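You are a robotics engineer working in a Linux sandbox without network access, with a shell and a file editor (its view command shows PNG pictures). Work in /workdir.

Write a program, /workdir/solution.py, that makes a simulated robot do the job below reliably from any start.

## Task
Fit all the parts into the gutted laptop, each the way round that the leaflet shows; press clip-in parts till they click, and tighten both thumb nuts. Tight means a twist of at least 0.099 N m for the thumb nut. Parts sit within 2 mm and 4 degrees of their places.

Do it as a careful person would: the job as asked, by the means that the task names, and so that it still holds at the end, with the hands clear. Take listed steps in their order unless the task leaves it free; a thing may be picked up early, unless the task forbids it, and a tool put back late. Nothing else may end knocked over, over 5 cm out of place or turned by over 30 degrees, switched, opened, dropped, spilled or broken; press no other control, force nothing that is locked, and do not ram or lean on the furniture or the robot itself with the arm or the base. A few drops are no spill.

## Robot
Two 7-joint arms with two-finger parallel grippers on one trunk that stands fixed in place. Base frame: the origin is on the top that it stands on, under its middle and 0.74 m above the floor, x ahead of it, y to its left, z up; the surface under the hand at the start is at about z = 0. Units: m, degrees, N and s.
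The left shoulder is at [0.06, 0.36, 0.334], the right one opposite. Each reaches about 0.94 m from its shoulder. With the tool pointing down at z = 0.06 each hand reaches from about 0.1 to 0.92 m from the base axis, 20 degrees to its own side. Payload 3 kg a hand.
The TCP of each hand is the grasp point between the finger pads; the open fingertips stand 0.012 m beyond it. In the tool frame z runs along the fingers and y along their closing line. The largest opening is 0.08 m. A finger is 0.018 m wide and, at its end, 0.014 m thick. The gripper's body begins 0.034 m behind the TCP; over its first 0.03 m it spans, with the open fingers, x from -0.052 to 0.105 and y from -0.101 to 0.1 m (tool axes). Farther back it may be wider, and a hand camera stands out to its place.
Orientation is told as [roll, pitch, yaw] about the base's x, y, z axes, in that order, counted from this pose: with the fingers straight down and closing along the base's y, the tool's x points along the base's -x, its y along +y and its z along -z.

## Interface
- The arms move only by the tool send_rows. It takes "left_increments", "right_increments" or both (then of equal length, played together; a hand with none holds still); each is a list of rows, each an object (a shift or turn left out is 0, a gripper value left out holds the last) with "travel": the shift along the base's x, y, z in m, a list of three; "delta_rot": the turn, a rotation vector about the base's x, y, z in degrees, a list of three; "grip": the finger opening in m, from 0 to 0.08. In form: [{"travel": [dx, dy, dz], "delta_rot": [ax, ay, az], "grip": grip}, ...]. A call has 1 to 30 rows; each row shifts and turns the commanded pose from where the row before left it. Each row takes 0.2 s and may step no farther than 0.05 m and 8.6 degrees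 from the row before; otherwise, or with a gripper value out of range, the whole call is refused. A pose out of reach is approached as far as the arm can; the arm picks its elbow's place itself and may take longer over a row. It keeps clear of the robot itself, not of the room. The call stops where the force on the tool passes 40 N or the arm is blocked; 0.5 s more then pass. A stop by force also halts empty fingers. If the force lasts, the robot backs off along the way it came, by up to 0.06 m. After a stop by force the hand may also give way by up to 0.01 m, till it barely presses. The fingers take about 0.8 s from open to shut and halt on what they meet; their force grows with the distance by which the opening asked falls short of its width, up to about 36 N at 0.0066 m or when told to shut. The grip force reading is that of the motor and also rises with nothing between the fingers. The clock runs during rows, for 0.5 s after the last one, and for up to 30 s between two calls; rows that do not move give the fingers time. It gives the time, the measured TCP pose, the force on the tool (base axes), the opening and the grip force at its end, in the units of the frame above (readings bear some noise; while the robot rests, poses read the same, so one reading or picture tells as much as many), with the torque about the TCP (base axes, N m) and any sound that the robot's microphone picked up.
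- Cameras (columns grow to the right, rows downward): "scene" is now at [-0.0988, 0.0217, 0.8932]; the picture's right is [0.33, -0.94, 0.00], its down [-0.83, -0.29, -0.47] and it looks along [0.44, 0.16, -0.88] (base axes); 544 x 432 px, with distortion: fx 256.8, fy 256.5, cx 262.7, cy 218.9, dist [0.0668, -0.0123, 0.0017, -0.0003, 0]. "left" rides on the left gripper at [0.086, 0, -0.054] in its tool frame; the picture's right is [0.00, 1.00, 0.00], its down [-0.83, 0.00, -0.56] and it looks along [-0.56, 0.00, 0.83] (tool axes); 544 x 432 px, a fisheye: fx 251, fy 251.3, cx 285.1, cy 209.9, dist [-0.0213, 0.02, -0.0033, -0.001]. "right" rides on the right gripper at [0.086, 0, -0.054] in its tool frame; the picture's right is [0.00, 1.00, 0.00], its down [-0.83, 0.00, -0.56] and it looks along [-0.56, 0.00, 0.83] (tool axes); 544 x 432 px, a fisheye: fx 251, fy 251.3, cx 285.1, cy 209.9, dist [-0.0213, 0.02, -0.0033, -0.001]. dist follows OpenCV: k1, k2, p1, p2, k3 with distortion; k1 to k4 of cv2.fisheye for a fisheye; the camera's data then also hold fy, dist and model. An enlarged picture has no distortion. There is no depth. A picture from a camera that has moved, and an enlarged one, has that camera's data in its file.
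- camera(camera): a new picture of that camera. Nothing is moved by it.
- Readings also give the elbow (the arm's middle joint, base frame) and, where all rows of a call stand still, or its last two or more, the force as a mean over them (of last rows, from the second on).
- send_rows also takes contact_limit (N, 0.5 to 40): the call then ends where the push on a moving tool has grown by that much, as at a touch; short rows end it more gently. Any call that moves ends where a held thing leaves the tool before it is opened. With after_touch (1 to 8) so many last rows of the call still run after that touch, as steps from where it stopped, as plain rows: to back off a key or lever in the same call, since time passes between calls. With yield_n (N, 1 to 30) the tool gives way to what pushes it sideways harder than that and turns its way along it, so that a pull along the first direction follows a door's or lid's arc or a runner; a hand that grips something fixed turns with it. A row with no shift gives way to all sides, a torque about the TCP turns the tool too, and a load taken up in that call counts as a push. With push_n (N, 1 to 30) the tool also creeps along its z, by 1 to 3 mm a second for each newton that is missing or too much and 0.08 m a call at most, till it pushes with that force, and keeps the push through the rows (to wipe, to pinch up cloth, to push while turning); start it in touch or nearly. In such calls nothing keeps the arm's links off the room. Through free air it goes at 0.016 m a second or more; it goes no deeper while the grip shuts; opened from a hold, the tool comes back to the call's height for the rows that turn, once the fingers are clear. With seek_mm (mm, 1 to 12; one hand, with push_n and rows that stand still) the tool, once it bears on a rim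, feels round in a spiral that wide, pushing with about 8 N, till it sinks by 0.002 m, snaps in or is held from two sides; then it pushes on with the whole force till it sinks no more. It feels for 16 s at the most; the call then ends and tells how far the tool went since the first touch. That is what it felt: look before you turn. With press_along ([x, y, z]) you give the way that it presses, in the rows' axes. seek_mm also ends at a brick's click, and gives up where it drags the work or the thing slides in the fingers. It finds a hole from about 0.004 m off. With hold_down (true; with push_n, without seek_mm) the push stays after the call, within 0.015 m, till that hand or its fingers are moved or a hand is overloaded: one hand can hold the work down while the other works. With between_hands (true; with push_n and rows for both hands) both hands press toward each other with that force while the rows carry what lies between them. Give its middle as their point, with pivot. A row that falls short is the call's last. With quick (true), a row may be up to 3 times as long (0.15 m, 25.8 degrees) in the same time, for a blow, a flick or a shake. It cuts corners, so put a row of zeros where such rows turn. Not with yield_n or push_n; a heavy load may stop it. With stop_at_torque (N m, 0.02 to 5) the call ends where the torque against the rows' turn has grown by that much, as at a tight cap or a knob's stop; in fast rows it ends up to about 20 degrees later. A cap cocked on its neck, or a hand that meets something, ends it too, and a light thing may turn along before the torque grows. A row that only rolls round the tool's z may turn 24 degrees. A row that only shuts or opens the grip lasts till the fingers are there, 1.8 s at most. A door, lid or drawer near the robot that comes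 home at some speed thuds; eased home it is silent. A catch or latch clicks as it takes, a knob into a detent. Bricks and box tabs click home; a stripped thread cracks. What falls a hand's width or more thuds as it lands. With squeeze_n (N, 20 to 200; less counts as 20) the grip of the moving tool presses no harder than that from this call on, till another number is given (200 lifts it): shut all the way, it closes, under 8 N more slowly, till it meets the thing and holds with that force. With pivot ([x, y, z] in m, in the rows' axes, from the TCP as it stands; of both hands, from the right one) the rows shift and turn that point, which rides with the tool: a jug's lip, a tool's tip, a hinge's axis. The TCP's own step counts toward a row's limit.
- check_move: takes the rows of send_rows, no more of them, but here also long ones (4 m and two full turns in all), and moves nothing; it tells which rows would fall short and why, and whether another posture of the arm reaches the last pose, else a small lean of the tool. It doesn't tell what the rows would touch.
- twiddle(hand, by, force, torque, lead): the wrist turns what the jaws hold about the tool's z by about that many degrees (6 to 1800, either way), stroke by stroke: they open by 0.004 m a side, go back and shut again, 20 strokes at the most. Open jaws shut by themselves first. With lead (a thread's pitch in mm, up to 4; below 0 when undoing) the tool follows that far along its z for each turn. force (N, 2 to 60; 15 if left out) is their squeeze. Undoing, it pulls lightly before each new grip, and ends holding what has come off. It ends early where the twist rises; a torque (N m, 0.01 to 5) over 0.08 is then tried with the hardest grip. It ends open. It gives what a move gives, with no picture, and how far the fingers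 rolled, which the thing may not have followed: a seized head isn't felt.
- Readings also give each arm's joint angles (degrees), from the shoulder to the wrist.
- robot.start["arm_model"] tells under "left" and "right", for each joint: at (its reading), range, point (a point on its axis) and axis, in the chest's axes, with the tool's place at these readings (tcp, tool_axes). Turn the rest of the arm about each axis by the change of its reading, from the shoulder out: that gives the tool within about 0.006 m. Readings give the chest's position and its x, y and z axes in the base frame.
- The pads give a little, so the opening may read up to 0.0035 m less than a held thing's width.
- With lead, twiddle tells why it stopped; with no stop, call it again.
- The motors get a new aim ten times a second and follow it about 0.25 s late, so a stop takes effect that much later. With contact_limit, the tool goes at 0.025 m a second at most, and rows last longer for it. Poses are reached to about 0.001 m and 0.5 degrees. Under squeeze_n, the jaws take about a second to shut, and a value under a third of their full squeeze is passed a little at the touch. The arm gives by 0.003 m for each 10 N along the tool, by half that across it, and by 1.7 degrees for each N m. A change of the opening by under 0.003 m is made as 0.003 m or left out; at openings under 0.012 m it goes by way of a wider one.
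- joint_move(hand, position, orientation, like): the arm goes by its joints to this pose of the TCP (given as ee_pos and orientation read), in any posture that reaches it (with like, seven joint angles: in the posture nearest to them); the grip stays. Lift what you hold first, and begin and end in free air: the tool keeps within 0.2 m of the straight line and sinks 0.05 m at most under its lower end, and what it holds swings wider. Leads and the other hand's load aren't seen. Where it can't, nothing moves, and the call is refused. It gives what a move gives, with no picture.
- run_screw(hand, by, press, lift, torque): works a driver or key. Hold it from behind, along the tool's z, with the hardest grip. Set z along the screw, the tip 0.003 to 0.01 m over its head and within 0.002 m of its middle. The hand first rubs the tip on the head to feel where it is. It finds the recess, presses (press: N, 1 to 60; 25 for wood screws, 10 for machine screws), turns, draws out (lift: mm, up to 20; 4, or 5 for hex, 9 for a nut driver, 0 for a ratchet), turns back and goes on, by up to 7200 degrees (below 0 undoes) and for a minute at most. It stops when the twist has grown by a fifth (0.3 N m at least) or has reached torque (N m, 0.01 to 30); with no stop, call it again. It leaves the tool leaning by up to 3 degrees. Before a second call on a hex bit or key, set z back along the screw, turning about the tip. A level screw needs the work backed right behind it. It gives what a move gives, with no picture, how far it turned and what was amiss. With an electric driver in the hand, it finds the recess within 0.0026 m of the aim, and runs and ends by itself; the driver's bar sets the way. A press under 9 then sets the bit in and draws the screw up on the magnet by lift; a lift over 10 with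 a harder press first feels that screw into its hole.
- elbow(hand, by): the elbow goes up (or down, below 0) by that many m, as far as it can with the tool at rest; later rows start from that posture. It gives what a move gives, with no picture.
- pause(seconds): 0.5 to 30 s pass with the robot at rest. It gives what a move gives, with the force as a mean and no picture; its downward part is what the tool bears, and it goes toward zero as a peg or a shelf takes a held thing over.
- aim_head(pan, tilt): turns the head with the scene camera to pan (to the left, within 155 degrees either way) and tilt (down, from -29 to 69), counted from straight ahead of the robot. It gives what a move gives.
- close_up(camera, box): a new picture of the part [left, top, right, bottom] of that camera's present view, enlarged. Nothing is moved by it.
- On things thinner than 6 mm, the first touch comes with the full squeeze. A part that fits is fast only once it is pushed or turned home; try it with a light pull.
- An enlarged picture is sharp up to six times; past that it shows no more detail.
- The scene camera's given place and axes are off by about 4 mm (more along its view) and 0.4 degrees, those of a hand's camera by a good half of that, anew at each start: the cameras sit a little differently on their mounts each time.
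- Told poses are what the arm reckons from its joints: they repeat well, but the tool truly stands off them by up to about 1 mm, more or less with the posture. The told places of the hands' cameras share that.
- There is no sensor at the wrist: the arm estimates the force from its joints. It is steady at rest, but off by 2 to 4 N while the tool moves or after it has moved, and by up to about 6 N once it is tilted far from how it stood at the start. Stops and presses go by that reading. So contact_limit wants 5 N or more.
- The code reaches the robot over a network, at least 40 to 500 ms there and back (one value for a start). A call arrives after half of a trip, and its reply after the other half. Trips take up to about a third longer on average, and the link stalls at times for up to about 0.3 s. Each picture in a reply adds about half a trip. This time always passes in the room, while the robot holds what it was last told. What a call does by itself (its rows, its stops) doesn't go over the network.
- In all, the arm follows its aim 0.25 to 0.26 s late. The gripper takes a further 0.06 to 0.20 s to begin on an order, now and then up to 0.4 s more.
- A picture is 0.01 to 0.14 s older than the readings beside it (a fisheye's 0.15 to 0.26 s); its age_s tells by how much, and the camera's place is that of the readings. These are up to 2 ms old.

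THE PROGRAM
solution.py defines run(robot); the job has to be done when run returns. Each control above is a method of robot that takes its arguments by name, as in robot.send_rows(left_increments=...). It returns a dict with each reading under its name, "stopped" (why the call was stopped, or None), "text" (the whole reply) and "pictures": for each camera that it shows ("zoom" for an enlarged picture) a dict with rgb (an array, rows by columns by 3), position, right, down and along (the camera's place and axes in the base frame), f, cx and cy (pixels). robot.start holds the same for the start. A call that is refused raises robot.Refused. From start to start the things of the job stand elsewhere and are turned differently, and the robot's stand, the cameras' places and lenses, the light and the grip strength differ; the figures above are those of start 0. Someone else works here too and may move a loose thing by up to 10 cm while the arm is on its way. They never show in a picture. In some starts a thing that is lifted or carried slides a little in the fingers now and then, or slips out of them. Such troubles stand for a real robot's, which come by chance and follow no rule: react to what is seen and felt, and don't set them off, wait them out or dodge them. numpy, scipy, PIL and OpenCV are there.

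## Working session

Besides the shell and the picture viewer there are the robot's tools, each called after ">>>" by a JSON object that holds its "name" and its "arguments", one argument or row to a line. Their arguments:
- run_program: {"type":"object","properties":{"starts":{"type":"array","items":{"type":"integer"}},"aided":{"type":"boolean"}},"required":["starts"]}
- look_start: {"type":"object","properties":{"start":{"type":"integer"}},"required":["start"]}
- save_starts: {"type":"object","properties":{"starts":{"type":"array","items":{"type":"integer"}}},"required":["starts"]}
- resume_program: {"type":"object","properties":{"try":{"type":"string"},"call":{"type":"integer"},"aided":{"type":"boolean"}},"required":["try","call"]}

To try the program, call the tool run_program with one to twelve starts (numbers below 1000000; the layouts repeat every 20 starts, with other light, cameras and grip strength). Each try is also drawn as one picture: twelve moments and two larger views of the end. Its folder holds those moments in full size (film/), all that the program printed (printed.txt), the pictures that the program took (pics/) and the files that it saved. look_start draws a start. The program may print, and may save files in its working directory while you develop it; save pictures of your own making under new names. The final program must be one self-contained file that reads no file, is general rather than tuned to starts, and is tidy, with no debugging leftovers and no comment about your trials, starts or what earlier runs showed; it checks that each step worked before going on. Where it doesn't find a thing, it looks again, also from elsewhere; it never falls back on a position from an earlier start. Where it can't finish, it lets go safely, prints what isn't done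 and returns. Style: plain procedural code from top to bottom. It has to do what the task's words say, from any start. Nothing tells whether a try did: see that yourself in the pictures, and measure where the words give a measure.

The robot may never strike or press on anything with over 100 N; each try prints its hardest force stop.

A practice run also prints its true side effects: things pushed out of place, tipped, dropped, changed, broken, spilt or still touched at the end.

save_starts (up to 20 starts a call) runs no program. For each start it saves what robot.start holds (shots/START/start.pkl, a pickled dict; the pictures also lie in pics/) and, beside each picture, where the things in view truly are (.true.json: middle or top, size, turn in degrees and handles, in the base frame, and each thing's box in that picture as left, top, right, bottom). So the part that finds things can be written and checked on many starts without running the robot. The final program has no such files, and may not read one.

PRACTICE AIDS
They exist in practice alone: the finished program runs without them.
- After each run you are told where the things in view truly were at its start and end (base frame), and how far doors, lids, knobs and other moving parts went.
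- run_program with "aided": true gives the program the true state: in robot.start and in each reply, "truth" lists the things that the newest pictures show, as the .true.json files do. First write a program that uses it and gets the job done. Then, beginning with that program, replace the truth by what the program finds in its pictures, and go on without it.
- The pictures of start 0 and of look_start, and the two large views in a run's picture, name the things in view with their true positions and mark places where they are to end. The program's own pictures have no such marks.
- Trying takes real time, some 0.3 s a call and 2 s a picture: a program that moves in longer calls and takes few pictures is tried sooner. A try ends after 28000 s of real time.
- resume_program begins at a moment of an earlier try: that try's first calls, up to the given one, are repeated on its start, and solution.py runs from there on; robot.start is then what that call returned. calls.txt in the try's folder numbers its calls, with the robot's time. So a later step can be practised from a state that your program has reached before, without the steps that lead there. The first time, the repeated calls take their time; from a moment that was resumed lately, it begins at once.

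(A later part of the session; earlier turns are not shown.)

```bash
cd /workdir; cat src/70_handling.py
```

```text
# ---------------------------------------------------------------- choosing how to take a part

LEANS = (0, 15, -15, 28, -24, -33, 38, 46)      # how the tool may lean over the table, the mildest first


def spare_depth(kind, tip):
    """By how much fingertips may stay over their aim and still hold the part."""
    return min(4, SIDES.get(kind, MODELS[kind][0]["high"] / MM) - tip - 1) * MM


def grips(kind):
    """Each way to hold a part while it is fitted: the tool's pose on the part, the width, how early to let go."""
    leans = LEANS[:1 if kind == "thumb nut" else 3 if kind in CARDS else 4]
    for rank, (x, y, line, width, tip, early) in enumerate(GRIPS[kind]):
        for flip, lean in itertools.product((0, 180), leans):
            tool = flat(x * MM, y * MM, tip * MM, flip + 90 * (line == "x"))
            yield {"cost": 2 * min(rank, 1) + rank / 2 + abs(lean) / 5, "exact": True, "early": early * MM,
                   "tool": tool @ tips_at(4 * MM * np.sign(lean), 0, 0, 0, lean), "spare": spare_depth(kind, tip),
                   "width": width * MM, "opening": (width + (8 if kind == "main board" else 12)) * MM}


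def rough_grips(kind):
    """Ways to hold a part just to move it: leaning, by its very end, or with one finger sweeping it to the other."""
    for x, y, wide, deep, tip in HANDLES[kind]:
        small, thin = max(wide, deep) < 21 and len(HANDLES[kind]) == 1, proper(kind) in CARDS
        for yaw, lean, (along, aside) in itertools.product(
                range(0, 360, 15), LEANS[:3] if thin else LEANS,
                ((0, 0), (0.5, 0), (-0.5, 0), (1, 0), (-1, 0), (0, 0.5), (0, -0.5), (0, 1), (0, -1))):
            shares = np.abs(turn(z=yaw)[:2, :2]) * (wide, deep) * MM
            (length, width), facing = shares.sum(1), shares[0, int(45 < yaw % 180 < 135)]
            askew = 0 if kind in ROUND else 45 - abs(yaw % 90 - 45)
            reach = max(0, facing - length / 2 - (0.012 if length > 0.06 else 2 * MM if lean or thin else -2 * MM))
            if kind in ROUND:
                width, reach = wide * MM, 3 * MM
            most_askew = (45 * small if not along else 0) + 15 * (length < 0.06)
            if width < 0.069 and not (thin and aside) and askew <= most_askew:
                slack = abs(aside) * (0.068 - width)
                tool = flat(x * MM, y * MM, tip * MM, yaw) @ tips_at(
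                    along * reach + 4 * MM * np.sign(lean), np.sign(aside) * slack / 2, 0, 0, lean)
                yield {"cost": abs(lean) / 10 + 3 * along ** 2 + 4 * abs(aside) + askew / 10, "exact": False,
                       "tool": tool, "spare": spare_depth(kind, tip), "width": width, "opening": width + 0.012 + slack}


def rolling_grips(kind, part):
    """Ways to take a part leaning far one way, so as to roll it on by leaning the other way."""
    _, _, width, _, tip = np.array(HANDLES[kind][0]) * MM
    for yaw, lean in itertools.product((90, 270), (-29, -24)):
        tool = flat(0, 0, tip, yaw) @ tips_at(-MM if kind in ROUND else -3 * MM, 0, 0, 0, lean)
        if kind in ROUND or (part @ tool)[:3, 1] @ step["rolling"] > -0.5:
            yield {"cost": (lean + 29) / 2, "exact": False, "tool": tool, "spare": 2 * MM, "width": width,
                   "opening": width + 0.012}


def touches(kind, leans):
    """Ways to set the shut fingertips on a thing's top."""
    x, y, top, wide, deep = np.array(TOPS[kind]) * MM
    for yaw, lean, dx, dy in itertools.product(range(0, 360, 30), leans, (0, 1, -1), (0, 1, -1)):
        yield {"cost": abs(lean) / 8 + 3 * abs(dx) + 3 * abs(dy), "spare": 0, "opening": 0,
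               "tool": tips_at(x + dx * wide, y + dy * deep, top, yaw, lean)}


def for_either_hand(holds):
    return sorted(((hold["cost"] + 0.5 * arms[hand]["parked"], hand, hold) for hold in holds for hand in HANDS),
                  key=lambda option: option[0])


def narrowed(kind, options):
    """The same options for a part that lies among other things, with the fingers barely open as well."""
    margin = (2.4 if kind in HEMMED_IN else 4) * MM
    narrow = [(cost + 1.5, hand, dict(hold, opening=hold["width"] + margin)) for cost, hand, hold in options
              if hold["opening"] < hold["width"] + 0.013]
    return sorted(options + narrow, key=lambda option: option[0])


def variants(kind, pose):
    return [pose @ flat(0, 0, 0, spin) for spin in range(0, 360, ALIKE_AFTER.get(kind, 360))]


def undersides(tool, opening):
    """Points under the open fingertips, and under the hand's body where that comes as low."""
    tips = [(x, side * (opening / 2 + y), TIP) for x in (-0.008, 0, 0.008) for y in (0, 0.004, 0.008, 0.013)
            for side in (1, -1)]
    body = carry(tool, HAND_BALLS[:9, :3])[:, None] + HAND_BALLS[:9, 3, None, None] * np.array(
        [(0, 0, -1), (0.7, 0, -0.7), (-0.7, 0, -0.7), (0, 0.7, -0.7), (0, -0.7, -0.7)])
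    return np.vstack([carry(tool, tips), body.reshape(-1, 3)])


def effort(hand, pose, hover, opening):
    """How awkward it is to come down to a pose; infinite where the hand cannot."""
    gap = hand_gap(pose, opening)
    joints = next(postures(hand, hover, pose, spare=0), None) if gap > 0 else None
    if joints is None:
        return np.inf
    beyond = np.maximum(0, [(abs(joints[0]) - 100) / 10, (50 - joints[3]) / 10, (joints[3] - 160) / 8, 8 - gap / MM])
    return abs(joints[4]) / 50 + abs(joints[6] + 45) / 300 + beyond.sum()


def setback(hand, tool):
    """The cost of a pose of the tool for being like those that have failed in this step."""
    misses = [(who, difference(inv(tool) @ failed)) for who, failed in step["failed"]]
    return sum((3 + 3 * (who == hand)) * max(0, 1 - norm(miss[:3]) / 0.04 - norm(miss[3:]) / 0.8)
               for who, miss in misses)


def hindrance(kind, part, hold, view):
    """The cost of what is under the hand in a grip, as far as it is known or seen."""
    tool = part @ hold["tool"]
    points = undersides(tool, hold["opening"])
    blocked = (ground_at(points) + laptop["pose"][2, 3] - points[:, 2])[in_laptop(points)].max(initial=0)
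    cost = blocked / MM + 10 * (blocked > hold["spare"] + MM)
    low = points[(points[:, 2] < 0.018) & ~within(kind, part, points, 3 * MM)]
    if view and len(low) and part[2, 3] < 5 * MM:
        bare = sample(likeness(view, TABLE), project(view, low * (1, 1, 0)) / 2, beyond=0.5)
        cost += step["wary"] * np.sum(1 - np.minimum(1, 2 * bare))
    return cost


def seatings(kind, seat, pose):
    """The grips with which each hand can set the part in its seat, with the laptop at this pose: (cost, hand, grip)."""
    found = []
    for cost, hand, hold in for_either_hand(grips(kind)):
        tool = pose @ seat @ hold["tool"]
        cost += effort(hand, tool, at_height(tool, CRUISE), hold["width"] + 4 * MM) + setback(hand, tool) / 2
        if np.isfinite(cost) and arms[hand]["true"]:
            found.append((cost, hand, hold))
    return sorted(found, key=lambda option: option[0])


def best_plan(kind, parts, options, view=None, limit=np.inf):
    """The cheapest of the options (cost, hand, grip) on any of the part's like poses: (cost, hand, part, grip)."""
    best = limit, None, None, None
    for (cost, hand, hold), part in itertools.product(options, parts):
        tool = part @ hold["tool"]
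        if cost < best[0] - 0.3:
            cost += hindrance(kind, part, hold, view) + setback(hand, tool)
        if cost < best[0] - 0.3:
            cost += effort(hand, tool, backed(tool, CRUISE), hold["opening"])
        if cost < best[0] - 0.3 and has_way(hand, backed(tool, CRUISE), tool):
            best = cost, hand, part, hold
    return best


def cramped_grip(kind, part, view):
    """The grip that leaves the arm most room in a narrow place, with the way there: (hand, grip), or None."""
    found = []
    for cost, hand, hold in for_either_hand(rough_grips(kind)):
        tool = part @ hold["tool"]
        gap = min(hand_gap(tool, hold["opening"]), 0.012)
        if gap > 3 * MM and hindrance(kind, part, hold, view) < 8:
            for least, joints in odd_postures(hand, backed(tool, tool[2, 3] + 0.026), tool):
                if least > 4 * MM and balls(hand, joints)[:, 0].min() > room["front"] - 0.14:
                    found.append((cost + setback(hand, tool) - min(gap, least) / MM, hand, hold, joints))
    for _, hand, hold, joints in sorted(found, key=lambda f: f[0])[:12]:
        way = winding_route(hand, joints)
        if way:
            return hand, dict(hold, way=way)
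    return None


def clear_places(robot, hand, kind, part):
    """Poses in which the part would lie well apart on the bare table, the nearest first, each with a view of it."""
    low, high = corners(MODELS[kind]).min(0), corners(MODELS[kind]).max(0)
    foot = np.array(list(itertools.product(*np.linspace(low, high, 7).T[:2], [0])))
    areas = [np.array([0.38, y, 0]) for y in np.arange(room["right"] + 0.2, room["left"] - 0.15, 0.2)]
    ends, own = np.array([part, laptop["pose"] @ step["seat"]])[:, :3, 3], arms[hand]["points"][0, 1]
    for area in sorted(areas, key=lambda a: abs(a[1] - own) + norm(a - ends, axis=1).sum())[:6]:
        view = None if in_laptop(area, -0.05) else look_over(robot, area, OVER_ALL, 0.3)
        if not view:
            continue
        grid = np.dstack(np.meshgrid(*[np.arange(-0.3, 0.3, 0.004)] * 2, 0)) + area
        table = (likeness(view, TABLE) > 0.3) & (view["hidden"][::2, ::2] == 0)
        bare = sample(np.uint8(table), project(view, grid) / 2)
        away = 0.004 * cv2.distanceTransform(np.pad(cv2.medianBlur(bare, 3), 1), cv2.DIST_L2, 3)[1:-1, 1:-1]
        spots, places = sorted(grid[::7, ::7][away[::7, ::7] > 0.03], key=lambda s: norm(s - area)), []
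        for spot, yaw in itertools.product(spots, range(0, 360, 45)):
            place = flat(spot[0], spot[1], arms[hand]["level"], yaw) @ frame(-foot.mean(0))
            covered = carry(place, foot)
            if sample(away, (covered - grid[0, 0])[:, :2] / 0.004).min() > 0.025 and elbow_room(covered) > 0.04:
                places.append((place, view))
        yield from places[:300]


def clear_place(robot, hand, kind, part, hold, options):
    """A clear place where this hand can lay the part, and from which it can be taken in one of the options; or None."""
    for place, view in clear_places(robot, hand, kind, part):
        if best_plan(kind, [place], [(0, hand, hold)], view, 3)[1] \
                and best_plan(kind, [place], options, view, options[0][0] + 3)[1]:
            return place
    return None


# ---------------------------------------------------------------- taking and setting down a part

def view_of(robot, hand, kind, pose):
    middle = carry(pose, corners(MODELS[kind]).mean(0))
    return with_backdrop(picture_of(robot, hand, middle, 1.15 * radius(MODELS[kind]) + 0.012))


def pick(robot, hand, kind, part, hold):
    """Look at the part from above and from the grip's own side, close on it, and lift it."""
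    def aim(height):
        tool = part @ hold["tool"]
        return backed(tool, tool[2, 3] + height)

    step["failed"].append((hand, aim(0)))
    hover = backed(aim(0), CRUISE + 0.01)
    if "way" in hold:
        wind_in(robot, hand, hold["way"])
    else:
        go(robot, hand, [at_height(hover @ frame((-ahead, 0, 0)), hover[2, 3]) for ahead in (0.06, 0.03, 0, -0.03)])
    grip(robot, hand, hold["opening"] + 0.02)
    view = view_of(robot, hand, kind, part)
    part, spread, share = settle(kind, part, view)
    if share < 0.35 or not search(kind, view, part, 2 * MM, 2):
        step["failed"][-1] = None, aim(0)
        step["absent"].append(part)
        raise Trouble(f"the {kind} is not where it was")
    if "way" not in hold:
        go(robot, hand, [backed(aim(0), CRUISE)], aim(0))
    glide(robot, hand, aim(0.026), pace=0.015)
    lower(robot, hand, aim(0.016), 10 * MM)
    view = view_of(robot, hand, kind, part)
    part, spread, share = fit(MODELS[kind], part, spread + DRIFT, view, 1.5 * MM)
    if share < 0.3 and hold["exact"]:
        raise Trouble(f"the {kind} is not where it was")
    if kind == "hinge cover" and hold["exact"] and fit(HOLLOW, part, DRIFT, dict(view, contrary=1), 0.5 * MM)[2] > 0.8:
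        step["reversed"] = True
        raise Trouble("the hinge cover lies on its back")
    grip(robot, hand, hold["opening"])
    if lower(robot, hand, aim(0), 3.5 * MM) > hold["spare"]:
        step["wary"] *= 4
        raise Trouble(f"the fingers met something on their way to the {kind}")
    grip(robot, hand, hold["width"] + 1.5 * MM)
    grip(robot, hand, hold["width"] - 2 * MM)
    gap = grip(robot, hand, 0)
    if gap < 5 * MM or gap > hold["width"] + 1.5 * MM or hold["exact"] and gap < hold["width"] - 4.5 * MM:
        grip(robot, hand, max(hold["opening"], gap + 4 * MM))
        raise Trouble(f"the fingers did not close on the {kind}")
    in_hand = inv(tool_pose(hand)) @ part
    rim = carry(in_hand, corners(MODELS[kind]))
    rim = rim[np.argmax(rim @ np.array(list(itertools.product((-1, 1), repeat=3))).T, axis=0)]
    arms[hand]["load"] = dict(hold, kind=kind, taken=in_hand, pose=in_hand, home=tool_pose(hand), gap=gap,
                              balls=np.c_[rim, np.full(8, 4 * MM)])
    seen[proper(kind)].pop(0)
    glide(robot, hand, backed(tool_pose(hand), tool_pose(hand)[2, 3] + 0.012), pace=0.004)
    rise(robot, hand)
    check_load(robot, hand)
    step["failed"].pop()


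def play(in_hand, *sigmas):
    """The covariance of a held part's pose, from millimetres and degrees along the tool's axes at the fingertips."""
    back, arm = in_hand[:3, :3].T, np.cross(np.eye(3), in_hand[:3, 3] - (0, 0, TIP))
    change = np.block([[back, -back @ arm], [0 * back, back]]) * np.multiply(sigmas, [MM] * 3 + [DEGREE] * 3)
    return change @ change.T


def holding(hand):
    load = arms[hand]["load"]
    return load is not None and now[hand + "_finger_gap"] > max(2 * MM, load["gap"] - (4 * MM if load["exact"] else 1))


def check_load(robot, hand):
    """See how the part sits in the fingers; believe in a change only if it also shows against another background."""
    load, firm = arms[hand]["load"], ((0.15, 0.3, 0.15, 0.5, 0.3, 0.4), 0.7)
    shifted, slid = ((0.2, 0.8, 0.4, 3, 0.5, 1.5), 2), ((1.5, 0.8, 3, 3, 8, 1.5), 4)

    def best_of(*guesses):
        tool, tried = tool_pose(hand), []
        view = dict(view_of(robot, hand, load["kind"], tool @ load["taken"]), contrary=0.8)
        for in_hand, (sigmas, reach), handicap in guesses:
            pose, _, share = fit(MODELS[load["kind"]], tool @ in_hand, play(in_hand, *sigmas), view, reach * MM)
            tried.append((share + 0.1 * (share > 0.9) - handicap, handicap, inv(tool) @ pose))
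        return max(tried, key=lambda t: t[0])

    if not holding(hand):
        raise Trouble(f"the {load['kind']} has slipped out")
    if not load["exact"]:
        return
    taken = load["taken"]
    share, changed, load["pose"] = best_of((taken, firm, 0), (taken, shifted, 0.07), (taken, slid, 0.25))
< truncated lines 282-284 >
...5))
        load["taken"] = load["pose"]
    if share < 0.25 or tilt(load["tool"] @ load["pose"]) > 7:
        raise Trouble(f"the {load['kind']} has slid too far in the fingers")


def check_laptop(robot, hand, point, spread, covered=()):
    """Measure the laptop's pose from where the hand is; give the covariance."""
    camera, load = carry(tool_pose(hand), CAMERA[:3, 3]), arms[hand]["load"]
    view = picture_of(robot, hand, point + 0.3 * (camera - point) * (1, 1, 0), 0.12)
    for shape in MODELS[load["kind"]][:3] if load else []:
        hide(view, carry(tool_pose(hand) @ load["pose"], corners([shape])), 5)
    return measure_laptop(view, spread, covered)


def set_in(robot, hand, seat, resting, leeway=0.0):
    """Line the held part up over its seat and lower it till it rests, with leeway at the last try; give how high."""
    load = arms[hand]["load"]

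    def aim(height):
        tool = laptop["pose"] @ seat @ inv(load["pose"])
        askew = np.degrees(np.arcsin(tool[2, 1])) * (load["kind"] in CARDS)
        return raised(tool @ frame((0, 0, TIP), turn(x=askew)) @ frame((0, 0, -TIP)), height)

    def line_up(unsure):
        check_load(robot, hand)
        return check_laptop(robot, hand, (laptop["pose"] @ seat)[:3, 3], unsure) + DRIFT

    step["failed"].append((hand, laptop["pose"] @ seat @ load["tool"]))
    go(robot, hand, [at_height(aim(0), CRUISE)], aim(0))
    unsure = line_up(doubt(1.5, 0.6, 0.15, 0.3))
    glide(robot, hand, aim(0.03), pace=0.01)
    lower(robot, hand, aim(0.022), 4 * MM)
    unsure = line_up(unsure)
    lower(robot, hand, aim(0.011), 4 * MM)
    for x, y, last in [(0, 0, 0), (0, 0, 0), (0.8, 0, 0), (-0.8, 0, 0), (0, 0.8, 0), (0, -0.8, 0), (0, 0, 1)]:
        unsure = line_up(unsure)
        lower(robot, hand, frame((x * MM, y * MM, 0)) @ aim(max(4 * MM, resting + leeway + 1.5 * MM)), 1.5 * MM)
        left = lower(robot, hand, aim(load["early"]), 1.5 * MM, steer=False) + load["early"]
        if left < resting + last * leeway:
            return left
        glide(robot, hand, raised(tool_pose(hand), max(3 * MM, 0.013 - left)), pace=0.004)
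    laptop["lost"], step["reversed"] = True, load["kind"] in BLOCKS
    raise Trouble(f"the {load['kind']} does not go into its place")


def let_go(robot, hand, room_to_open):
    load = arms[hand]["load"]
    grip(robot, hand, max(0.015, max(load["width"], load["gap"]) + 2 * room_to_open))
    arms[hand]["load"] = None
    glide(robot, hand, raised(tool_pose(hand), 0.018), pace=0.006)


def lay_down(robot, hand, tool):
    """Lower the held part till it stands, with the tool at this pose, and leave it there."""
    load = arms[hand]["load"]
    go(robot, hand, [backed(tool, CRUISE)], tool)
    glide(robot, hand, backed(tool, tool[2, 3] + 0.016), pace=0.01)
    lower(robot, hand, tool)
    seen[proper(load["kind"])].insert(0, (1, tool_pose(hand) @ load["pose"]))
    let_go(robot, hand, 4 * MM)


def roll_over(robot, hand, kind, part, hold):
    """Take a part, lean far the other way over bare table, and let it tip: a card right over, a block by a quarter."""
    yaw, lean = heading(hold["tool"]), 80 if proper(kind) in CARDS + ("speaker",) else 46
    leaning = tips_at(0, 0, 0, yaw, lean)
    lowest = min(carry(leaning @ inv(hold["tool"]), corners(MODELS[kind]))[:, 2].min(),
                 (carry(leaning, HAND_BALLS[:, :3])[:, 2] - HAND_BALLS[:, 3]).min() - 4 * MM * (lean > 46), 0)
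    release = dict(hold, tool=raised(leaning, MM - lowest))
    for place, view in clear_places(robot, hand, kind, part):
        tool = place @ release["tool"]
        hover, wrist = upright(*tool[:2, 3], CRUISE, heading(tool), 40), carry(tool, HAND_BALLS[:, :3])
        if hindrance(kind, place, release, view) < 1 and not in_laptop(wrist[wrist[:, 2] < 0.12], 0.07).any() \
                and effort(hand, tool, hover, hold["opening"]) < 2 and has_way(hand, hover, tool) \
                and (lean > 46 or best_plan(kind, [place], [(0, hand, hold)], view, 3)[1]):
            pick(robot, hand, kind, part, hold)
            go(robot, hand, [hover], tool)
            glide(robot, hand, raised(tool, 0.012), pace=0.01)
            lower(robot, hand, tool)
            seen[proper(kind)].insert(0, (1, place))
            step.update(reversed=False, rolling=tool[:3, 1])
            let_go(robot, hand, 3 * MM)
            glide(robot, hand, hover, pace=0.01)
            return
    step["failed"].append((hand, part @ hold["tool"]))
    raise Trouble(f"there is no room to turn the {kind} over")


def come_down(robot, kind, pose, holds):
    """Bring a hand's shut fingertips just over their place in the handiest of these holds: (hand, the tool's pose)."""
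    _, hand, _, hold = best_plan(kind, [pose], for_either_hand(holds))
    if not hand:
        raise Trouble(f"no hand can touch the {kind}")
    tool = pose @ hold["tool"]
    step["failed"].append((hand, tool))
    go(robot, hand, [backed(tool, CRUISE)], tool)
    grip(robot, hand, 0)
    glide(robot, hand, backed(tool, tool[2, 3] + 0.014), pace=0.015)
    lower(robot, hand, backed(tool, tool[2, 3] + 6 * MM), 4 * MM)
    return hand, tool


def press(robot, kind, place):
    """Press a part in its place; tell whether it is home."""
    hand, tool = come_down(robot, kind, laptop["pose"] @ place, touches(kind, LEANS[:4]))
    rest = force(hand)
    lower(robot, hand, raised(tool, -2.5 * MM), steer=False)
    gap = push(robot, hand, rest, 32 if kind in CLIP_IN else 12, step["heard"]) - tool[2, 3]
    glide(robot, hand, backed(tool, tool[2, 3] + 0.02), pace=0.01)
    return snapped(step["heard"]) if kind in CLIP_IN else gap < 1.5 * MM


def elbow_room(points):
    """How far the nearest of these points is from the room's things, the arms' feet and the table's edge."""
    feet = np.array([arms[hand]["points"][0, :2] for hand in HANDS])
    return min(room_gap(points).min(), norm(points[:, None, :2] - feet, axis=2).min() - 0.09,
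               points[:, 0].min() - room["front"])


def crowding(points):
    """How badly a part with these corners is hemmed in."""
    return -elbow_room(points) - elbow_room(points.mean(0, keepdims=True)) + 0.1 * in_laptop(points, 0.01).any()


def draw_out(robot, kind, part):
    """Bear on a part that cannot be gripped where it lies and draw it toward the open table."""
    hand, tool = come_down(robot, kind, part, touches(kind, LEANS))
    rim, shifts = carry(part, corners(MODELS[kind])), [turn(z=way) @ (0.05, 0, 0) for way in range(0, 360, 20)]
    lower(robot, hand, raised(tool, -2.5 * MM), steer=False)
    for shift in sorted(shifts, key=lambda s: crowding(rim + s))[:6]:
        joints = solve(hand, frame(shift) @ tool, posture(hand))
        if joints is not None and min(hand_gap(frame(share * shift) @ tool, 0) for share in (0.2, 0.5, 1)) > 0:
            send(robot, hand, rows_to(hand, frame(shift) @ tool_pose(hand), 3 * MM), push_n=10, press_along=[0, 0, -1])
            break
    send(robot, hand, [{"travel": [0, 0, 6 * MM]}] * 3)
    rise(robot, hand)


def sweeps(kind, part, view):
    """Ways for the end of a speaker to push a part out over bare table: (cost, its pose, the shift)."""
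    rim = carry(part, corners(MODELS[kind]))
    for way, side, far in itertools.product(range(0, 360, 5), (0, 180), (0.07, 0.11, 0.15)):
        ahead = turn(z=way)[:, 0]
        behind = ((rim - part[:3, 3]) @ ahead).min() - 0.018
        start = flat(*(part[:3, 3] + behind * ahead), way + side) @ frame((0, 0.013, 1.5 * MM))
        both = np.vstack([rim, carry(start, corners(MODELS["speaker"]))])
        swept = np.vstack([both + share * far * ahead for share in np.linspace(0, 1, 8)])
        if elbow_room(swept) > 2 * MM and not in_laptop(swept, 4 * MM).any():
            ground = swept[~within(kind, part, swept, 4 * MM)] * (1, 1, 0)
            bare = sample(likeness(view, TABLE), project(view, ground) / 2, beyond=0.5) > 0.2
            yield 50 * crowding(rim + far * ahead) - 10 * bare.mean(), start, far * ahead


def rake_plan(kind, part, view, speaker, sight):
    """The best sweep for which a hand can take the speaker by its other end: (hand, its pose, grip, start, shift)."""
    ends, plans = [g for g in rough_grips("speaker") if g["tool"][1, 3] > 0.02 and g["opening"] < 0.04], []
    for (cost, start, shift), (more, hand, hold) in itertools.product(sweeps(kind, part, view), for_either_hand(ends)):
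        low = np.array([point for point in undersides(start @ hold["tool"], 0.025) if point[2] < 0.035])
        near = sum(in_laptop(np.vstack([low, low + shift]), margin * MM).any() for margin in range(1, 7))
        if near < 6:
            plans.append((cost + more + near + setback(hand, start @ hold["tool"]), hand, hold, start, shift))
    for _, hand, hold, start, shift in sorted(plans, key=lambda plan: plan[0]):
        first, last = start @ hold["tool"], frame(shift) @ start @ hold["tool"]
        if hand_gap(first, 0.025) > 0 and has_way(hand, backed(first, CRUISE), first, last, backed(last, CRUISE)):
            pose = best_plan("speaker", variants("speaker", speaker), [(0, hand, hold)], sight)[2]
            if pose is not None:
                return hand, pose, hold, start, shift
    raise Trouble(f"the {kind} lies out of reach")


def rake_out(robot, kind, part, view):
    """Push a small part that no finger can reach toward the open table with a speaker, and put that back."""
    hand, speaker, hold, start, shift = rake_plan(kind, part, view, *locate(robot, "speaker")[1:])
    pick(robot, hand, "speaker", speaker, hold)
    tool = start @ hold["tool"]
    step["failed"].append((hand, tool))
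    go(robot, hand, [backed(tool, CRUISE)], tool, frame(shift) @ tool)
    glide(robot, hand, backed(tool, tool[2, 3] + 0.016), pace=0.01)
    if lower(robot, hand, tool) > 3 * MM:
        raise Trouble(f"the speaker does not get down beside the {kind}")
    seen[proper(kind)].insert(0, (1, frame(shift) @ part))
    glide(robot, hand, frame(shift) @ tool, pace=0.005)
    glide(robot, hand, frame(0.9 * shift) @ tool, pace=0.005)
    lay_down(robot, hand, arms[hand]["load"]["home"])


def hooks(way):
    """Ways to set the shut fingertips inside the laptop's wall that leads when it slides this way."""
    wall = np.abs(turn(z=way)[:2, 0]) @ MODELS["laptop"][0]["rim"].max(0)
    for aside, flip in itertools.product((0.019, -0.019), (0, 180)):
        yield {"cost": 0, "spare": 0, "opening": 0,
               "tool": flat(0, 0, 0, way) @ tips_at(wall - 0.016, aside, 0.014, flip)}


def slide_laptop(robot, steps):
    """Slide the laptop a little, over bare table, where that makes the seats of these steps easier to reach."""
    view, start = find_laptop(robot), laptop["pose"]
    rim = carry(start, edge_points([block(0, 0, 345, 235, 0, 0, FLOOR)])[::10, :3])

    def hardship(shift):
        swept = np.vstack([rim + share * shift for share in (0.5, 1)])
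        bare = sample(likeness(view, TABLE), project(view, swept[~in_laptop(swept, 0.008)]) / 2) if shift.any() else 1
        costs = [seatings(kind, seat, frame(shift) @ start) for kind, seat in steps]
        return sum(c[0][0] if c else 30 for c in costs) + 25 * np.sum(bare < 0.15) / len(rim) \
            + 100 * (elbow_room(rim + shift) < min(0.005, elbow_room(rim)))

    best = hardship(np.zeros(3)) - 2, None, None
    for way, far in itertools.product(range(0, 360, 90), (SLIDE, 0.6 * SLIDE)):
        shift = turn(z=heading(start) + way) @ (far, 0, 0)
        holds = [hold for hold in hooks(way) if hand_gap(frame(1.1 * shift) @ start @ hold["tool"], 0) > 0]
        farther = norm(laptop["slid"] + shift) > 1.1 * SLIDE
        if (not farther or apart(frame(shift) @ start, laptop["home"]) < SLIDE) \
                and best_plan("laptop", [start], for_either_hand(holds), None, 6)[1]:
            best = min(best, (hardship(shift) + 15 * farther, shift, holds), key=lambda option: option[0])
    _, shift, holds = best
    if holds:
        hand, tool = come_down(robot, "laptop", start, holds)
        if lower(robot, hand, tool) > 2 * MM:
            raise Trouble("the fingers do not get behind the laptop's wall")
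        laptop["lost"], way = True, shift / norm(shift)
        for _ in range(8):
            gone = (tool_pose(hand) - tool)[:3, 3] @ way - 4 * MM
            if gone < norm(shift) - 3 * MM:
                send(robot, hand, rows_to(hand, frame((norm(shift) - gone) * way) @ tool_pose(hand), 2 * MM) + [{}])
        laptop["slid"] += gone * way
        send(robot, hand, [{"travel": (-2 * MM * way).tolist()}] * (1 if now["stopped"] else 4))
        rise(robot, hand)
        find_laptop(robot)


def screw_down(robot, hand, left):
    """Run the nut down its stud, of which so much is left, and tighten it; tell whether the twist was reached."""
    send(robot, hand, [{"delta_rot": [0, 0, -10]}] * 9)
    arms[hand]["load"], to_go = None, 360 * (left / PITCH + 2)
    while to_go > 0 and not now["stopped"]:
        now.update(robot.twiddle(hand=hand, by=float(np.clip(to_go, 120, 720)), lead=PITCH / MM, torque=TIGHT))
        to_go -= max(now["fingers rolled"], 120)
    reached = "torque" in str(now["stopped"])
    now.update(robot.twiddle(hand=hand, by=120, lead=PITCH / MM, torque=1.25 * TIGHT, force=36))
    reached = reached or "torque" in str(now["stopped"])
    glide(robot, hand, raised(tool_pose(hand), 0.018), pace=0.006)
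    return reached


def tighten_again(robot, seat, place):
    """Come down over a nut that stands on its stud and go on turning it; tell whether the twist was reached."""
    nut = laptop["pose"] @ frame(place[:3, 3])
    _, hand, _, hold = best_plan("thumb nut", [nut], for_either_hand(grips("thumb nut")))
    if not hand:
        raise Trouble("no hand reaches the thumb nut")
    tool = nut @ hold["tool"]
    go(robot, hand, [at_height(tool, CRUISE)], tool)
    grip(robot, hand, hold["width"] + 8 * MM)
    lower(robot, hand, tool)
    return screw_down(robot, hand, max(0, place[2, 3] - seat[2, 3]))


def inspect(robot, hand, kind, seat, over):
    """Where the part lies in the laptop, if that is in its seat and about so far over it; else None."""
    point, expected = (laptop["pose"] @ seat)[:3, 3], raised(seat, over)
    for turned in heading(tool_pose(hand)) - bearing_of(hand, point) + np.array([0, 120]):
        overlook(robot, hand, point, 0.1, turned)
        grip(robot, hand, 0.06)
        check_laptop(robot, hand, point, doubt(1.2, 0.6, 0.15, 0.3), moved(MODELS[kind], expected, False))
        view = view_of(robot, hand, kind, laptop["pose"] @ expected)
        tried = [fit(MODELS[kind], laptop["pose"] @ raised(expected, more), doubt(1.5, 0.7, 1.5, 2), view, 2 * MM)
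                 for more in ((0, 3 * MM, 6 * MM) if kind == "thumb nut" else (0,))]
        pose, _, share = max(tried, key=lambda t: t[2] - 20 * t[0][2, 3])
        place = inv(laptop["pose"]) @ pose
        if share > 0.42 and apart(place, seat) < 1.7 * MM and abs(heading(place)) < 3.5 and tilt(place) < 6:
            return place
    return None
```

```bash
cd /workdir; cat src/90_run.py; cat whole.py; cat dev/t_tw.py
```

```text
# ---------------------------------------------------------------- the job

TRIES = 10


def is_small(kind):
    """Whether the part is one that fits through narrow places and is easily upset."""
    return radius(MODELS[kind]) < 0.03


def look_round(robot):
    """Measure the room, once more with the arms out of the way, and find the laptop and the parts."""
    measure_room(robot)
    for hand in HANDS:
        tool = tool_pose(hand)
        glide(robot, hand, frame((-0.02 * (tool[0, 3] > 0.4), 0, max(0, OVER_ALL - tool[2, 3]))) @ tool)
    for hand in HANDS:
        park(robot, hand)
    measure_room(robot)
    take_stock(robot, ["laptop", *GRIPS], 90 * ("laptop" in seen))
    if not seen["laptop"]:
        raise Trouble("the laptop is not in sight")
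    laptop["pose"] = laptop["home"] = seen["laptop"][0][1]
    for kind in GRIPS.keys() - {"main board"}:      # what is not in sight may lie under the board
        seen[kind] += [(0, levelled(pose, 0)) for _, pose in seen["main board"][:1]]
    add_to_laptop([])


def take(robot, kind, seat):
    """Find the part and pick it up in a grip that suits its seat; first move it out of a corner or set it right."""
    for bother in (6, 10, 15, 25, 25, 25):
        name, part, view = locate(robot, kind)
        upset, among = name in UPSET or step["reversed"], in_laptop(part[:3, 3], 0.03)
        options = for_either_hand(rolling_grips(name, part)) if upset else seatings(kind, seat, laptop["pose"])
        rough = for_either_hand(rough_grips(name))
        exact, rough = (narrowed(name, options), narrowed(name, rough)) if among else (options, rough)
        cost, hand, pose, hold = best_plan(name, variants(name, part), exact, view)
        cost, fetcher, _, loose = best_plan(name, [part], rough, view, cost - options[0][0] - bother)
        if cost > 12 and is_small(name) and elbow_room(part[None, :3, 3]) < 0.1:
            fetcher, loose = cramped_grip(name, part, view) or (fetcher, loose)
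        place = clear_place(robot, fetcher, name, part, loose, options) if fetcher else None
        if place is not None:
            pick(robot, fetcher, name, part, loose)
            lay_down(robot, fetcher, place @ loose["tool"])
        elif hand and upset:
            roll_over(robot, hand, name, pose, hold)
        elif hand:
            pick(robot, hand, kind, pose, hold)
            return hand
        elif is_small(name) and kind != "speaker":
            rake_out(robot, name, part, view)
        else:
            draw_out(robot, name, part)
    raise Trouble(f"the {kind} cannot be brought within a good grip")


def bring(robot, kind, seat):
    """Take a part and leave it in its seat; a nut is screwed down at once."""
    options = seatings(kind, seat, laptop["pose"])
    if not options or options[0][0] > 5 and not step["failed"]:
        slide_laptop(robot, seats()[len(laptop["fitted"]):][:4])
    if not seatings(kind, seat, laptop["pose"]):
        raise Trouble(f"no hand reaches the place of the {kind}")
    hand = take(robot, kind, seat)
    step.update(heard=len(sounds), pressed=0, tight=False, over=0)
    if kind == "thumb nut":
        left = set_in(robot, hand, seat, 7 * MM)
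        step["reversed"] = left < 1.8 * MM
        if step["reversed"]:
            raise Trouble("the thumb nut slides over the thread and seems to be upside down")
        step["hand"] = hand
        step["tight"] = screw_down(robot, hand, left)
    else:
        resting, leeway = (1.5, 0) if kind not in CLIP_IN else (2.6, 1.9) if is_small(kind) else (4.5, 0)
        left = set_in(robot, hand, seat, arms[hand]["load"]["early"] + resting * MM, leeway * MM)
        step.update(hand=hand, over=min(left, 2 * MM) * (kind in CLIP_IN))
        let_go(robot, hand, 1.2 * MM if kind in HEMMED_IN else 3 * MM)


def fit_part(robot, kind, seat):
    """Bring a part to its seat unless it lies there already, see that it lies right, and make it fast."""
    if not step["hand"]:
        bring(robot, kind, seat)
    place = inspect(robot, step["hand"], kind, seat, step["over"])
    if place is None and (snapped(step["heard"]) and kind in CLIP_IN or step["tight"]):
        place = seat
    if place is None:
        find_laptop(robot)
        place = inspect(robot, step["hand"], kind, seat, step["over"])
    if place is None or step["pressed"] > 2:
        step.update(hand=None, reversed=kind in BLOCKS and place is not None)
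        seen[kind].insert(0, (1, laptop["pose"] @ seat))
        raise Trouble(f"the {kind} does not lie right in its place")
    down = place[2, 3] < seat[2, 3] + 1.5 * MM
    if kind == "thumb nut":
        step["tight"] = step["tight"] and down or tighten_again(robot, seat, place)
        home = step["tight"]
    else:
        step["pressed"] += 1
        home = kind == "heat sink" and down or press(robot, kind, levelled(place, seat[2, 3]))
    if not home:
        raise Trouble(f"the {kind} does not go home")
    laptop["fitted"].append((kind, levelled(place, seat[2, 3])))
    add_to_laptop(moved(MODELS[kind], laptop["fitted"][-1][1]))


def recover(robot):
    """Put back what is still held, note where a part that slipped out has fallen, and lift the hands."""
    for hand in HANDS:
        load = arms[hand]["load"]
        if holding(hand):
            lay_down(robot, hand, load["home"])
        elif load:
            fallen, arms[hand]["load"] = tool_pose(hand) @ load["pose"], None
            if load["exact"] and apart(fallen, laptop["pose"] @ step["seat"]) < 0.02:
                step["hand"] = hand
            else:
                seen[proper(load["kind"])].insert(0, (1, levelled(fallen, 0)))
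            rise(robot, hand)
            grip(robot, hand, 0.04)     # a card may still hang between the fingers by its faces
        rise(robot, hand)
    if laptop["lost"]:
        find_laptop(robot)


def persist(robot, tries, action, *arguments):
    """Try an action till it works, putting things in order before each try; tell whether it worked."""
    for _ in range(tries):
        try:
            recover(robot)
            action(robot, *arguments)
            return True
        except (Trouble, robot.Refused, ValueError, LookupError, cv2.error) as trouble:
            print(f"Trouble: {trouble}.")
    return False


def seats():
    return [(kind, frame(np.array(foot) * MM)) for kind, *foot in STEPS]


def get_ready(robot):
    now.update(robot.start)
    learn_arms(robot.start)
    return persist(robot, 2, look_round) and sum(persist(robot, 3, calibrate, hand) for hand in HANDS[::-1]) > 0


def do_step(robot, kind, seat):
    step.update(seat=seat, failed=[], absent=[], wary=1, hand=None, reversed=False, rolling=np.zeros(3))
    step.update(heard=len(sounds), pressed=0, tight=False, over=0)
    return persist(robot, TRIES, fit_part, kind, seat)


def run(robot):
    """Do the leaflet's steps in their order, draw both arms back, and tell what is left undone."""
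    if get_ready(robot):
        for kind, seat in seats():
            if not do_step(robot, kind, seat):
                break
    for hand in HANDS:
        if not persist(robot, 2, park, hand) and arms[hand]["load"]:
            lower(robot, hand, at_height(tool_pose(hand), TIP))
            let_go(robot, hand, 4 * MM)
    for kind, _ in seats()[len(laptop["fitted"]):]:
        print(f"Not done: the {kind}.")
import sys; sys.path.insert(0,'/workdir/dev')
from wrap import *
def run(robot): whole(robot)
import glob,re,numpy as np,os,sys
n=0;lim=0
for f in sorted(glob.glob('/workdir/runs/0[67]*/log.txt')):
    L=open(f).read().split('\n'); seq=[]
    for i,l in enumerate(L):
        w=l.split()
        if len(w)>3 and w[2]=='twid':
            if not seq: first=next((x for x in L[i-1::-1] if re.search(r' t [\d.]+ \(',x)),l)
            p=np.array(re.search(r't [\d.]+ \((.*?)\)',l)[1].split(),float); seq.append((p,float(re.search(r'gap (\S+)',l)[1]),float(re.search(r' t (\S+)',l)[1]),w[0]))
        elif seq:
            n+=1; p0=np.array(re.search(r't [\d.]+ \((.*?)\)',first)[1].split(),float); t0=float(re.search(r' t (\S+)',first)[1])
            drift=max(np.hypot(*(p-p0)[:2]) for p,*_ in seq); at='its end' in first; lim+=at
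            if drift>1.8 or max(s[1] for s in seq)>0.03 or at: print(f.split('/')[-2],seq[0][3],'limit' if at else '','drift %.1f'%drift,'gaps',[s[1] for s in seq],'dt',np.diff([t0]+[s[2] for s in seq]).round().tolist())
            seq=[]
print(n,lim)
```

```bash
cd /workdir; python dev/t_tw.py | cut -c1-200; sed -n 278,288p src/70_handling.py; W=230 sh st.sh 079_start153 11 | head -60
```

```text
061_start18 987  drift 2.1 gaps [0.0248, 0.0246, 0.0248, 0.0248, 0.0246, 0.0246] dt [52.0, 49.0, 49.0, 62.0, 22.0, 30.0]
061_start6 1013  drift 2.7 gaps [0.0251, 0.0249, 0.0441, 0.0249, 0.0248, 0.0245] dt [49.0, 49.0, 58.0, 65.0, 28.0, 19.0]
062_start27 941  drift 4.7 gaps [0.0252, 0.0251, 0.0677, 0.0248] dt [48.0, 49.0, 64.0, 13.0]
062_start27 1002  drift 3.8 gaps [0.0248, 0.0249, 0.0248, 0.0246] dt [48.0, 49.0, 47.0, 12.0]
065_start29 913  drift 8.7 gaps [0.0251, 0.0251, 0.0, 0.0] dt [49.0, 50.0, 87.0, 2.0]
065_start29 947 limit drift 0.8 gaps [0.0249, 0.0249, 0.0244] dt [79.0, 19.0, 12.0]
065_start56 1109  drift 11.6 gaps [0.0, 0.0] dt [32.0, 2.0]
066_start52 975  drift 2.7 gaps [0.0247, 0.0247, 0.0247, 0.0247, 0.0247] dt [49.0, 50.0, 56.0, 42.0, 12.0]
066_start59 912  drift 2.3 gaps [0.0248, 0.0248, 0.0246, 0.0246] dt [50.0, 50.0, 58.0, 17.0]
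066_start75 1029  drift 2.0 gaps [0.0248, 0.0248, 0.0248, 0.0248, 0.0246] dt [57.0, 50.0, 58.0, 56.0, 13.0]
068_start107 944  drift 2.1 gaps [0.0248, 0.0248, 0.0248, 0.0248] dt [48.0, 49.0, 46.0, 12.0]
068_start109 1673  drift 2.7 gaps [0.0248, 0.0248, 0.0248, 0.0245] dt [48.0, 49.0, 62.0, 12.0]
068_start111 932  drift 0.8 gaps [0.025, 0.025, 0.025, 0.0448] dt [48.0, 48.0, 28.0, 20.0]
068_start67 989  drift 0.9 gaps [0.0252, 0.0248, 0.0449, 0.0248] dt [48.0, 47.0, 63.0, 12.0]
069_start113 939  drift 4.7 gaps [0.0248, 0.0248, 0.0245, 0.0798] dt [49.0, 50.0, 47.0, 48.0]
070_start120 902  drift 0.6 gaps [0.0255, 0.0252, 0.0448, 0.0246] dt [48.0, 48.0, 57.0, 12.0]
070_start125 1001  drift 2.5 gaps [0.0249, 0.0249, 0.08, 0.0247] dt [48.0, 48.0, 72.0, 13.0]
070_start126 969  drift 3.3 gaps [0.045, 0.0244] dt [64.0, 8.0]
070_start126 1073  drift 2.1 gaps [0.025, 0.0244] dt [57.0, 8.0]
070_start126 1125  drift 1.9 gaps [0.025, 0.0247, 0.0244] dt [59.0, 8.0, 15.0]
070_start126 1152  drift 2.4 gaps [0.025, 0.0244] dt [49.0, 15.0]
070_start126 1211  drift 2.2 gaps [0.025, 0.025, 0.025, 0.0247, 0.0247] dt [49.0, 50.0, 51.0, 59.0, 12.0]
072_start125 1817 limit drift 18.3 gaps [0.0251, 0.0783, 0.0249, 0.0249, 0.0245] dt [56.0, 80.0, 50.0, 31.0, 12.0]
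079_start150 1031  drift 1.9 gaps [0.0248, 0.0248, 0.0247, 0.0247] dt [49.0, 50.0, 47.0, 12.0]
079_start153 1059  drift 7.8 gaps [0.0251, 0.0794, 0.0249, 0.0244] dt [51.0, 89.0, 48.0, 11.0]
079_start155 1048  drift 1.9 gaps [0.0249, 0.0249, 0.0249, 0.0244] dt [48.0, 50.0, 47.0, 12.0]
079_start156 1014  drift 2.4 gaps [0.0251, 0.0251, 0.0249, 0.0246] dt [48.0, 49.0, 47.0, 12.0]
079_start158 1030  drift 6.7 gaps [0.0251, 0.0249, 0.0796, 0.0246] dt [49.0, 50.0, 89.0, 13.0]
265 2
    if not load["exact"]:
        return
    taken = load["taken"]
    share, changed, load["pose"] = best_of((taken, firm, 0), (taken, shifted, 0.07), (taken, slid, 0.25))
    if changed:
        glide(robot, hand, raised(tool_pose(hand), 0.012), pace=0.006)
        share, _, load["pose"] = best_of((taken, firm, 0), (load["pose"], firm, 0.05))
        load["taken"] = load["pose"]
    if share < 0.25 or tilt(load["tool"] @ load["pose"]) > 7:
        raise Trouble(f"the {load['kind']} has slid too far in the fingers")

962 STEP 11 thumb nut
966 picture 169 right [0.086 0.094 0. ] 0.16
966 <locate ('thumb nut', '(86.42 91.78 -0.66 | -0.00 0.00 -92.56)')
966 <best_plan None
966 <best_plan (2.1, 'right', -93, '(0.36 -1.36 16.10 | 180.00 -15.00 -75.00)', False, 28)
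968 picture 170 right [0.38 0.12 0. ] 0.3
968 <clear_place (444.00 128.00 -0.70 | 0.00 0.00 0.00)
973 picture 171 right [0.086 0.092 0.007] 0.021315
977 picture 172 right [0.087 0.093 0.007] 0.021315
988 <pick (-0.19 0.11 -0.08 | 0.11 0.10 -0.04)
1003 <lay_down 
1011 picture 173 left [ 0.444 0.128 -0.001] 0.16
1011 <locate ('thumb nut', '(443.60 126.72 -0.52 | 0.01 -0.00 -92.02)')
1011 <best_plan (1.0, 'right', -92, '(0.00 0.00 16.90 | 180.00 0.00 90.00)', True, 28)
1011 <best_plan None
1018 picture 174 right [0.444 0.127 0.007] 0.021315
1022 picture 175 right [0.443 0.128 0.007] 0.021315
1035 picture 176 right [0.443 0.128 0.062] 0.021315
1035 <pick (0.14 0.09 -0.71 | 0.04 -0.21 0.18)
1037 picture 177 right [0.305 0.294 0.062] 0.021315
1038 picture 178 right [0.33 0.295 0.024] 0.12
1042 picture 179 right [0.305 0.295 0.053] 0.021315
1043 picture 180 right [0.33 0.296 0.024] 0.12
1047 picture 181 right [0.305 0.295 0.042] 0.021315
1048 picture 182 right [0.33 0.295 0.024] 0.12
1057 <set_in 4.3
1061 twid r {'by': 720.0, 'lead': 0.8, 'torque': 0.125} (308.8 302.6 39.6) [-0.6, -0.7, 75.6] F [-1.3, 0.2, -0.7] gap 0.0249 gf 0.1 STOP the twist at the wrist rose to the torque asked for fingers rolled: 596.0 / strokes: 6 / stop
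1062 twid r {'by': 120, 'lead': 0.8, 'torque': 0.15625, 'force': 36} (308.5 302.6 39.5) [-0.5, -0.7, 75.0] F [-0.7, -0.1, -0.2] gap 0.0244 gf 0 STOP the twist at the wrist rose to the torque asked for fingers rolled: 2.0 / strokes
1063 <screw_down True
1067 picture 183 right [0.302 0.288 0.024] 0.12
1068 picture 184 right [0.309 0.299 0.031] 0.021315
1068 <inspect (-1.44 -0.76 6.48 | 0.38 -0.41 -0.04)
1068 <best_plan (0.4, 'right', -90, '(-0.00 -0.00 16.90 | 180.00 0.00 -90.00)', True, 28)
1082 twid r {'by': 720.0, 'lead': 0.8, 'torque': 0.125} (308.3 300.9 46.1) [0.1, 0.1, -73.2] F [-0.2, 0.4, 0] gap 0 gf 28.4 STOP the jaws are shut, and hold nothing fingers rolled: 0 / strokes: 0 / stopped: the jaws are shut, and 
1083 twid r {'by': 120, 'lead': 0.8, 'torque': 0.15625, 'force': 36} (308.3 300.9 46.1) [0.1, 0.1, -73.2] F [-0.2, 0.4, -0.3] gap 0 gf 28.4 STOP the jaws are shut, and hold nothing fingers rolled: 0 / strokes: 0 / stopped: the jaw
1086 <screw_down TROUBLE the right hand fell short of its aim
1086 <tighten_again TROUBLE the right hand fell short of its aim
1086 <fit_part TROUBLE the right hand fell short of its aim
1113 FAILED 11 thumb nut
```

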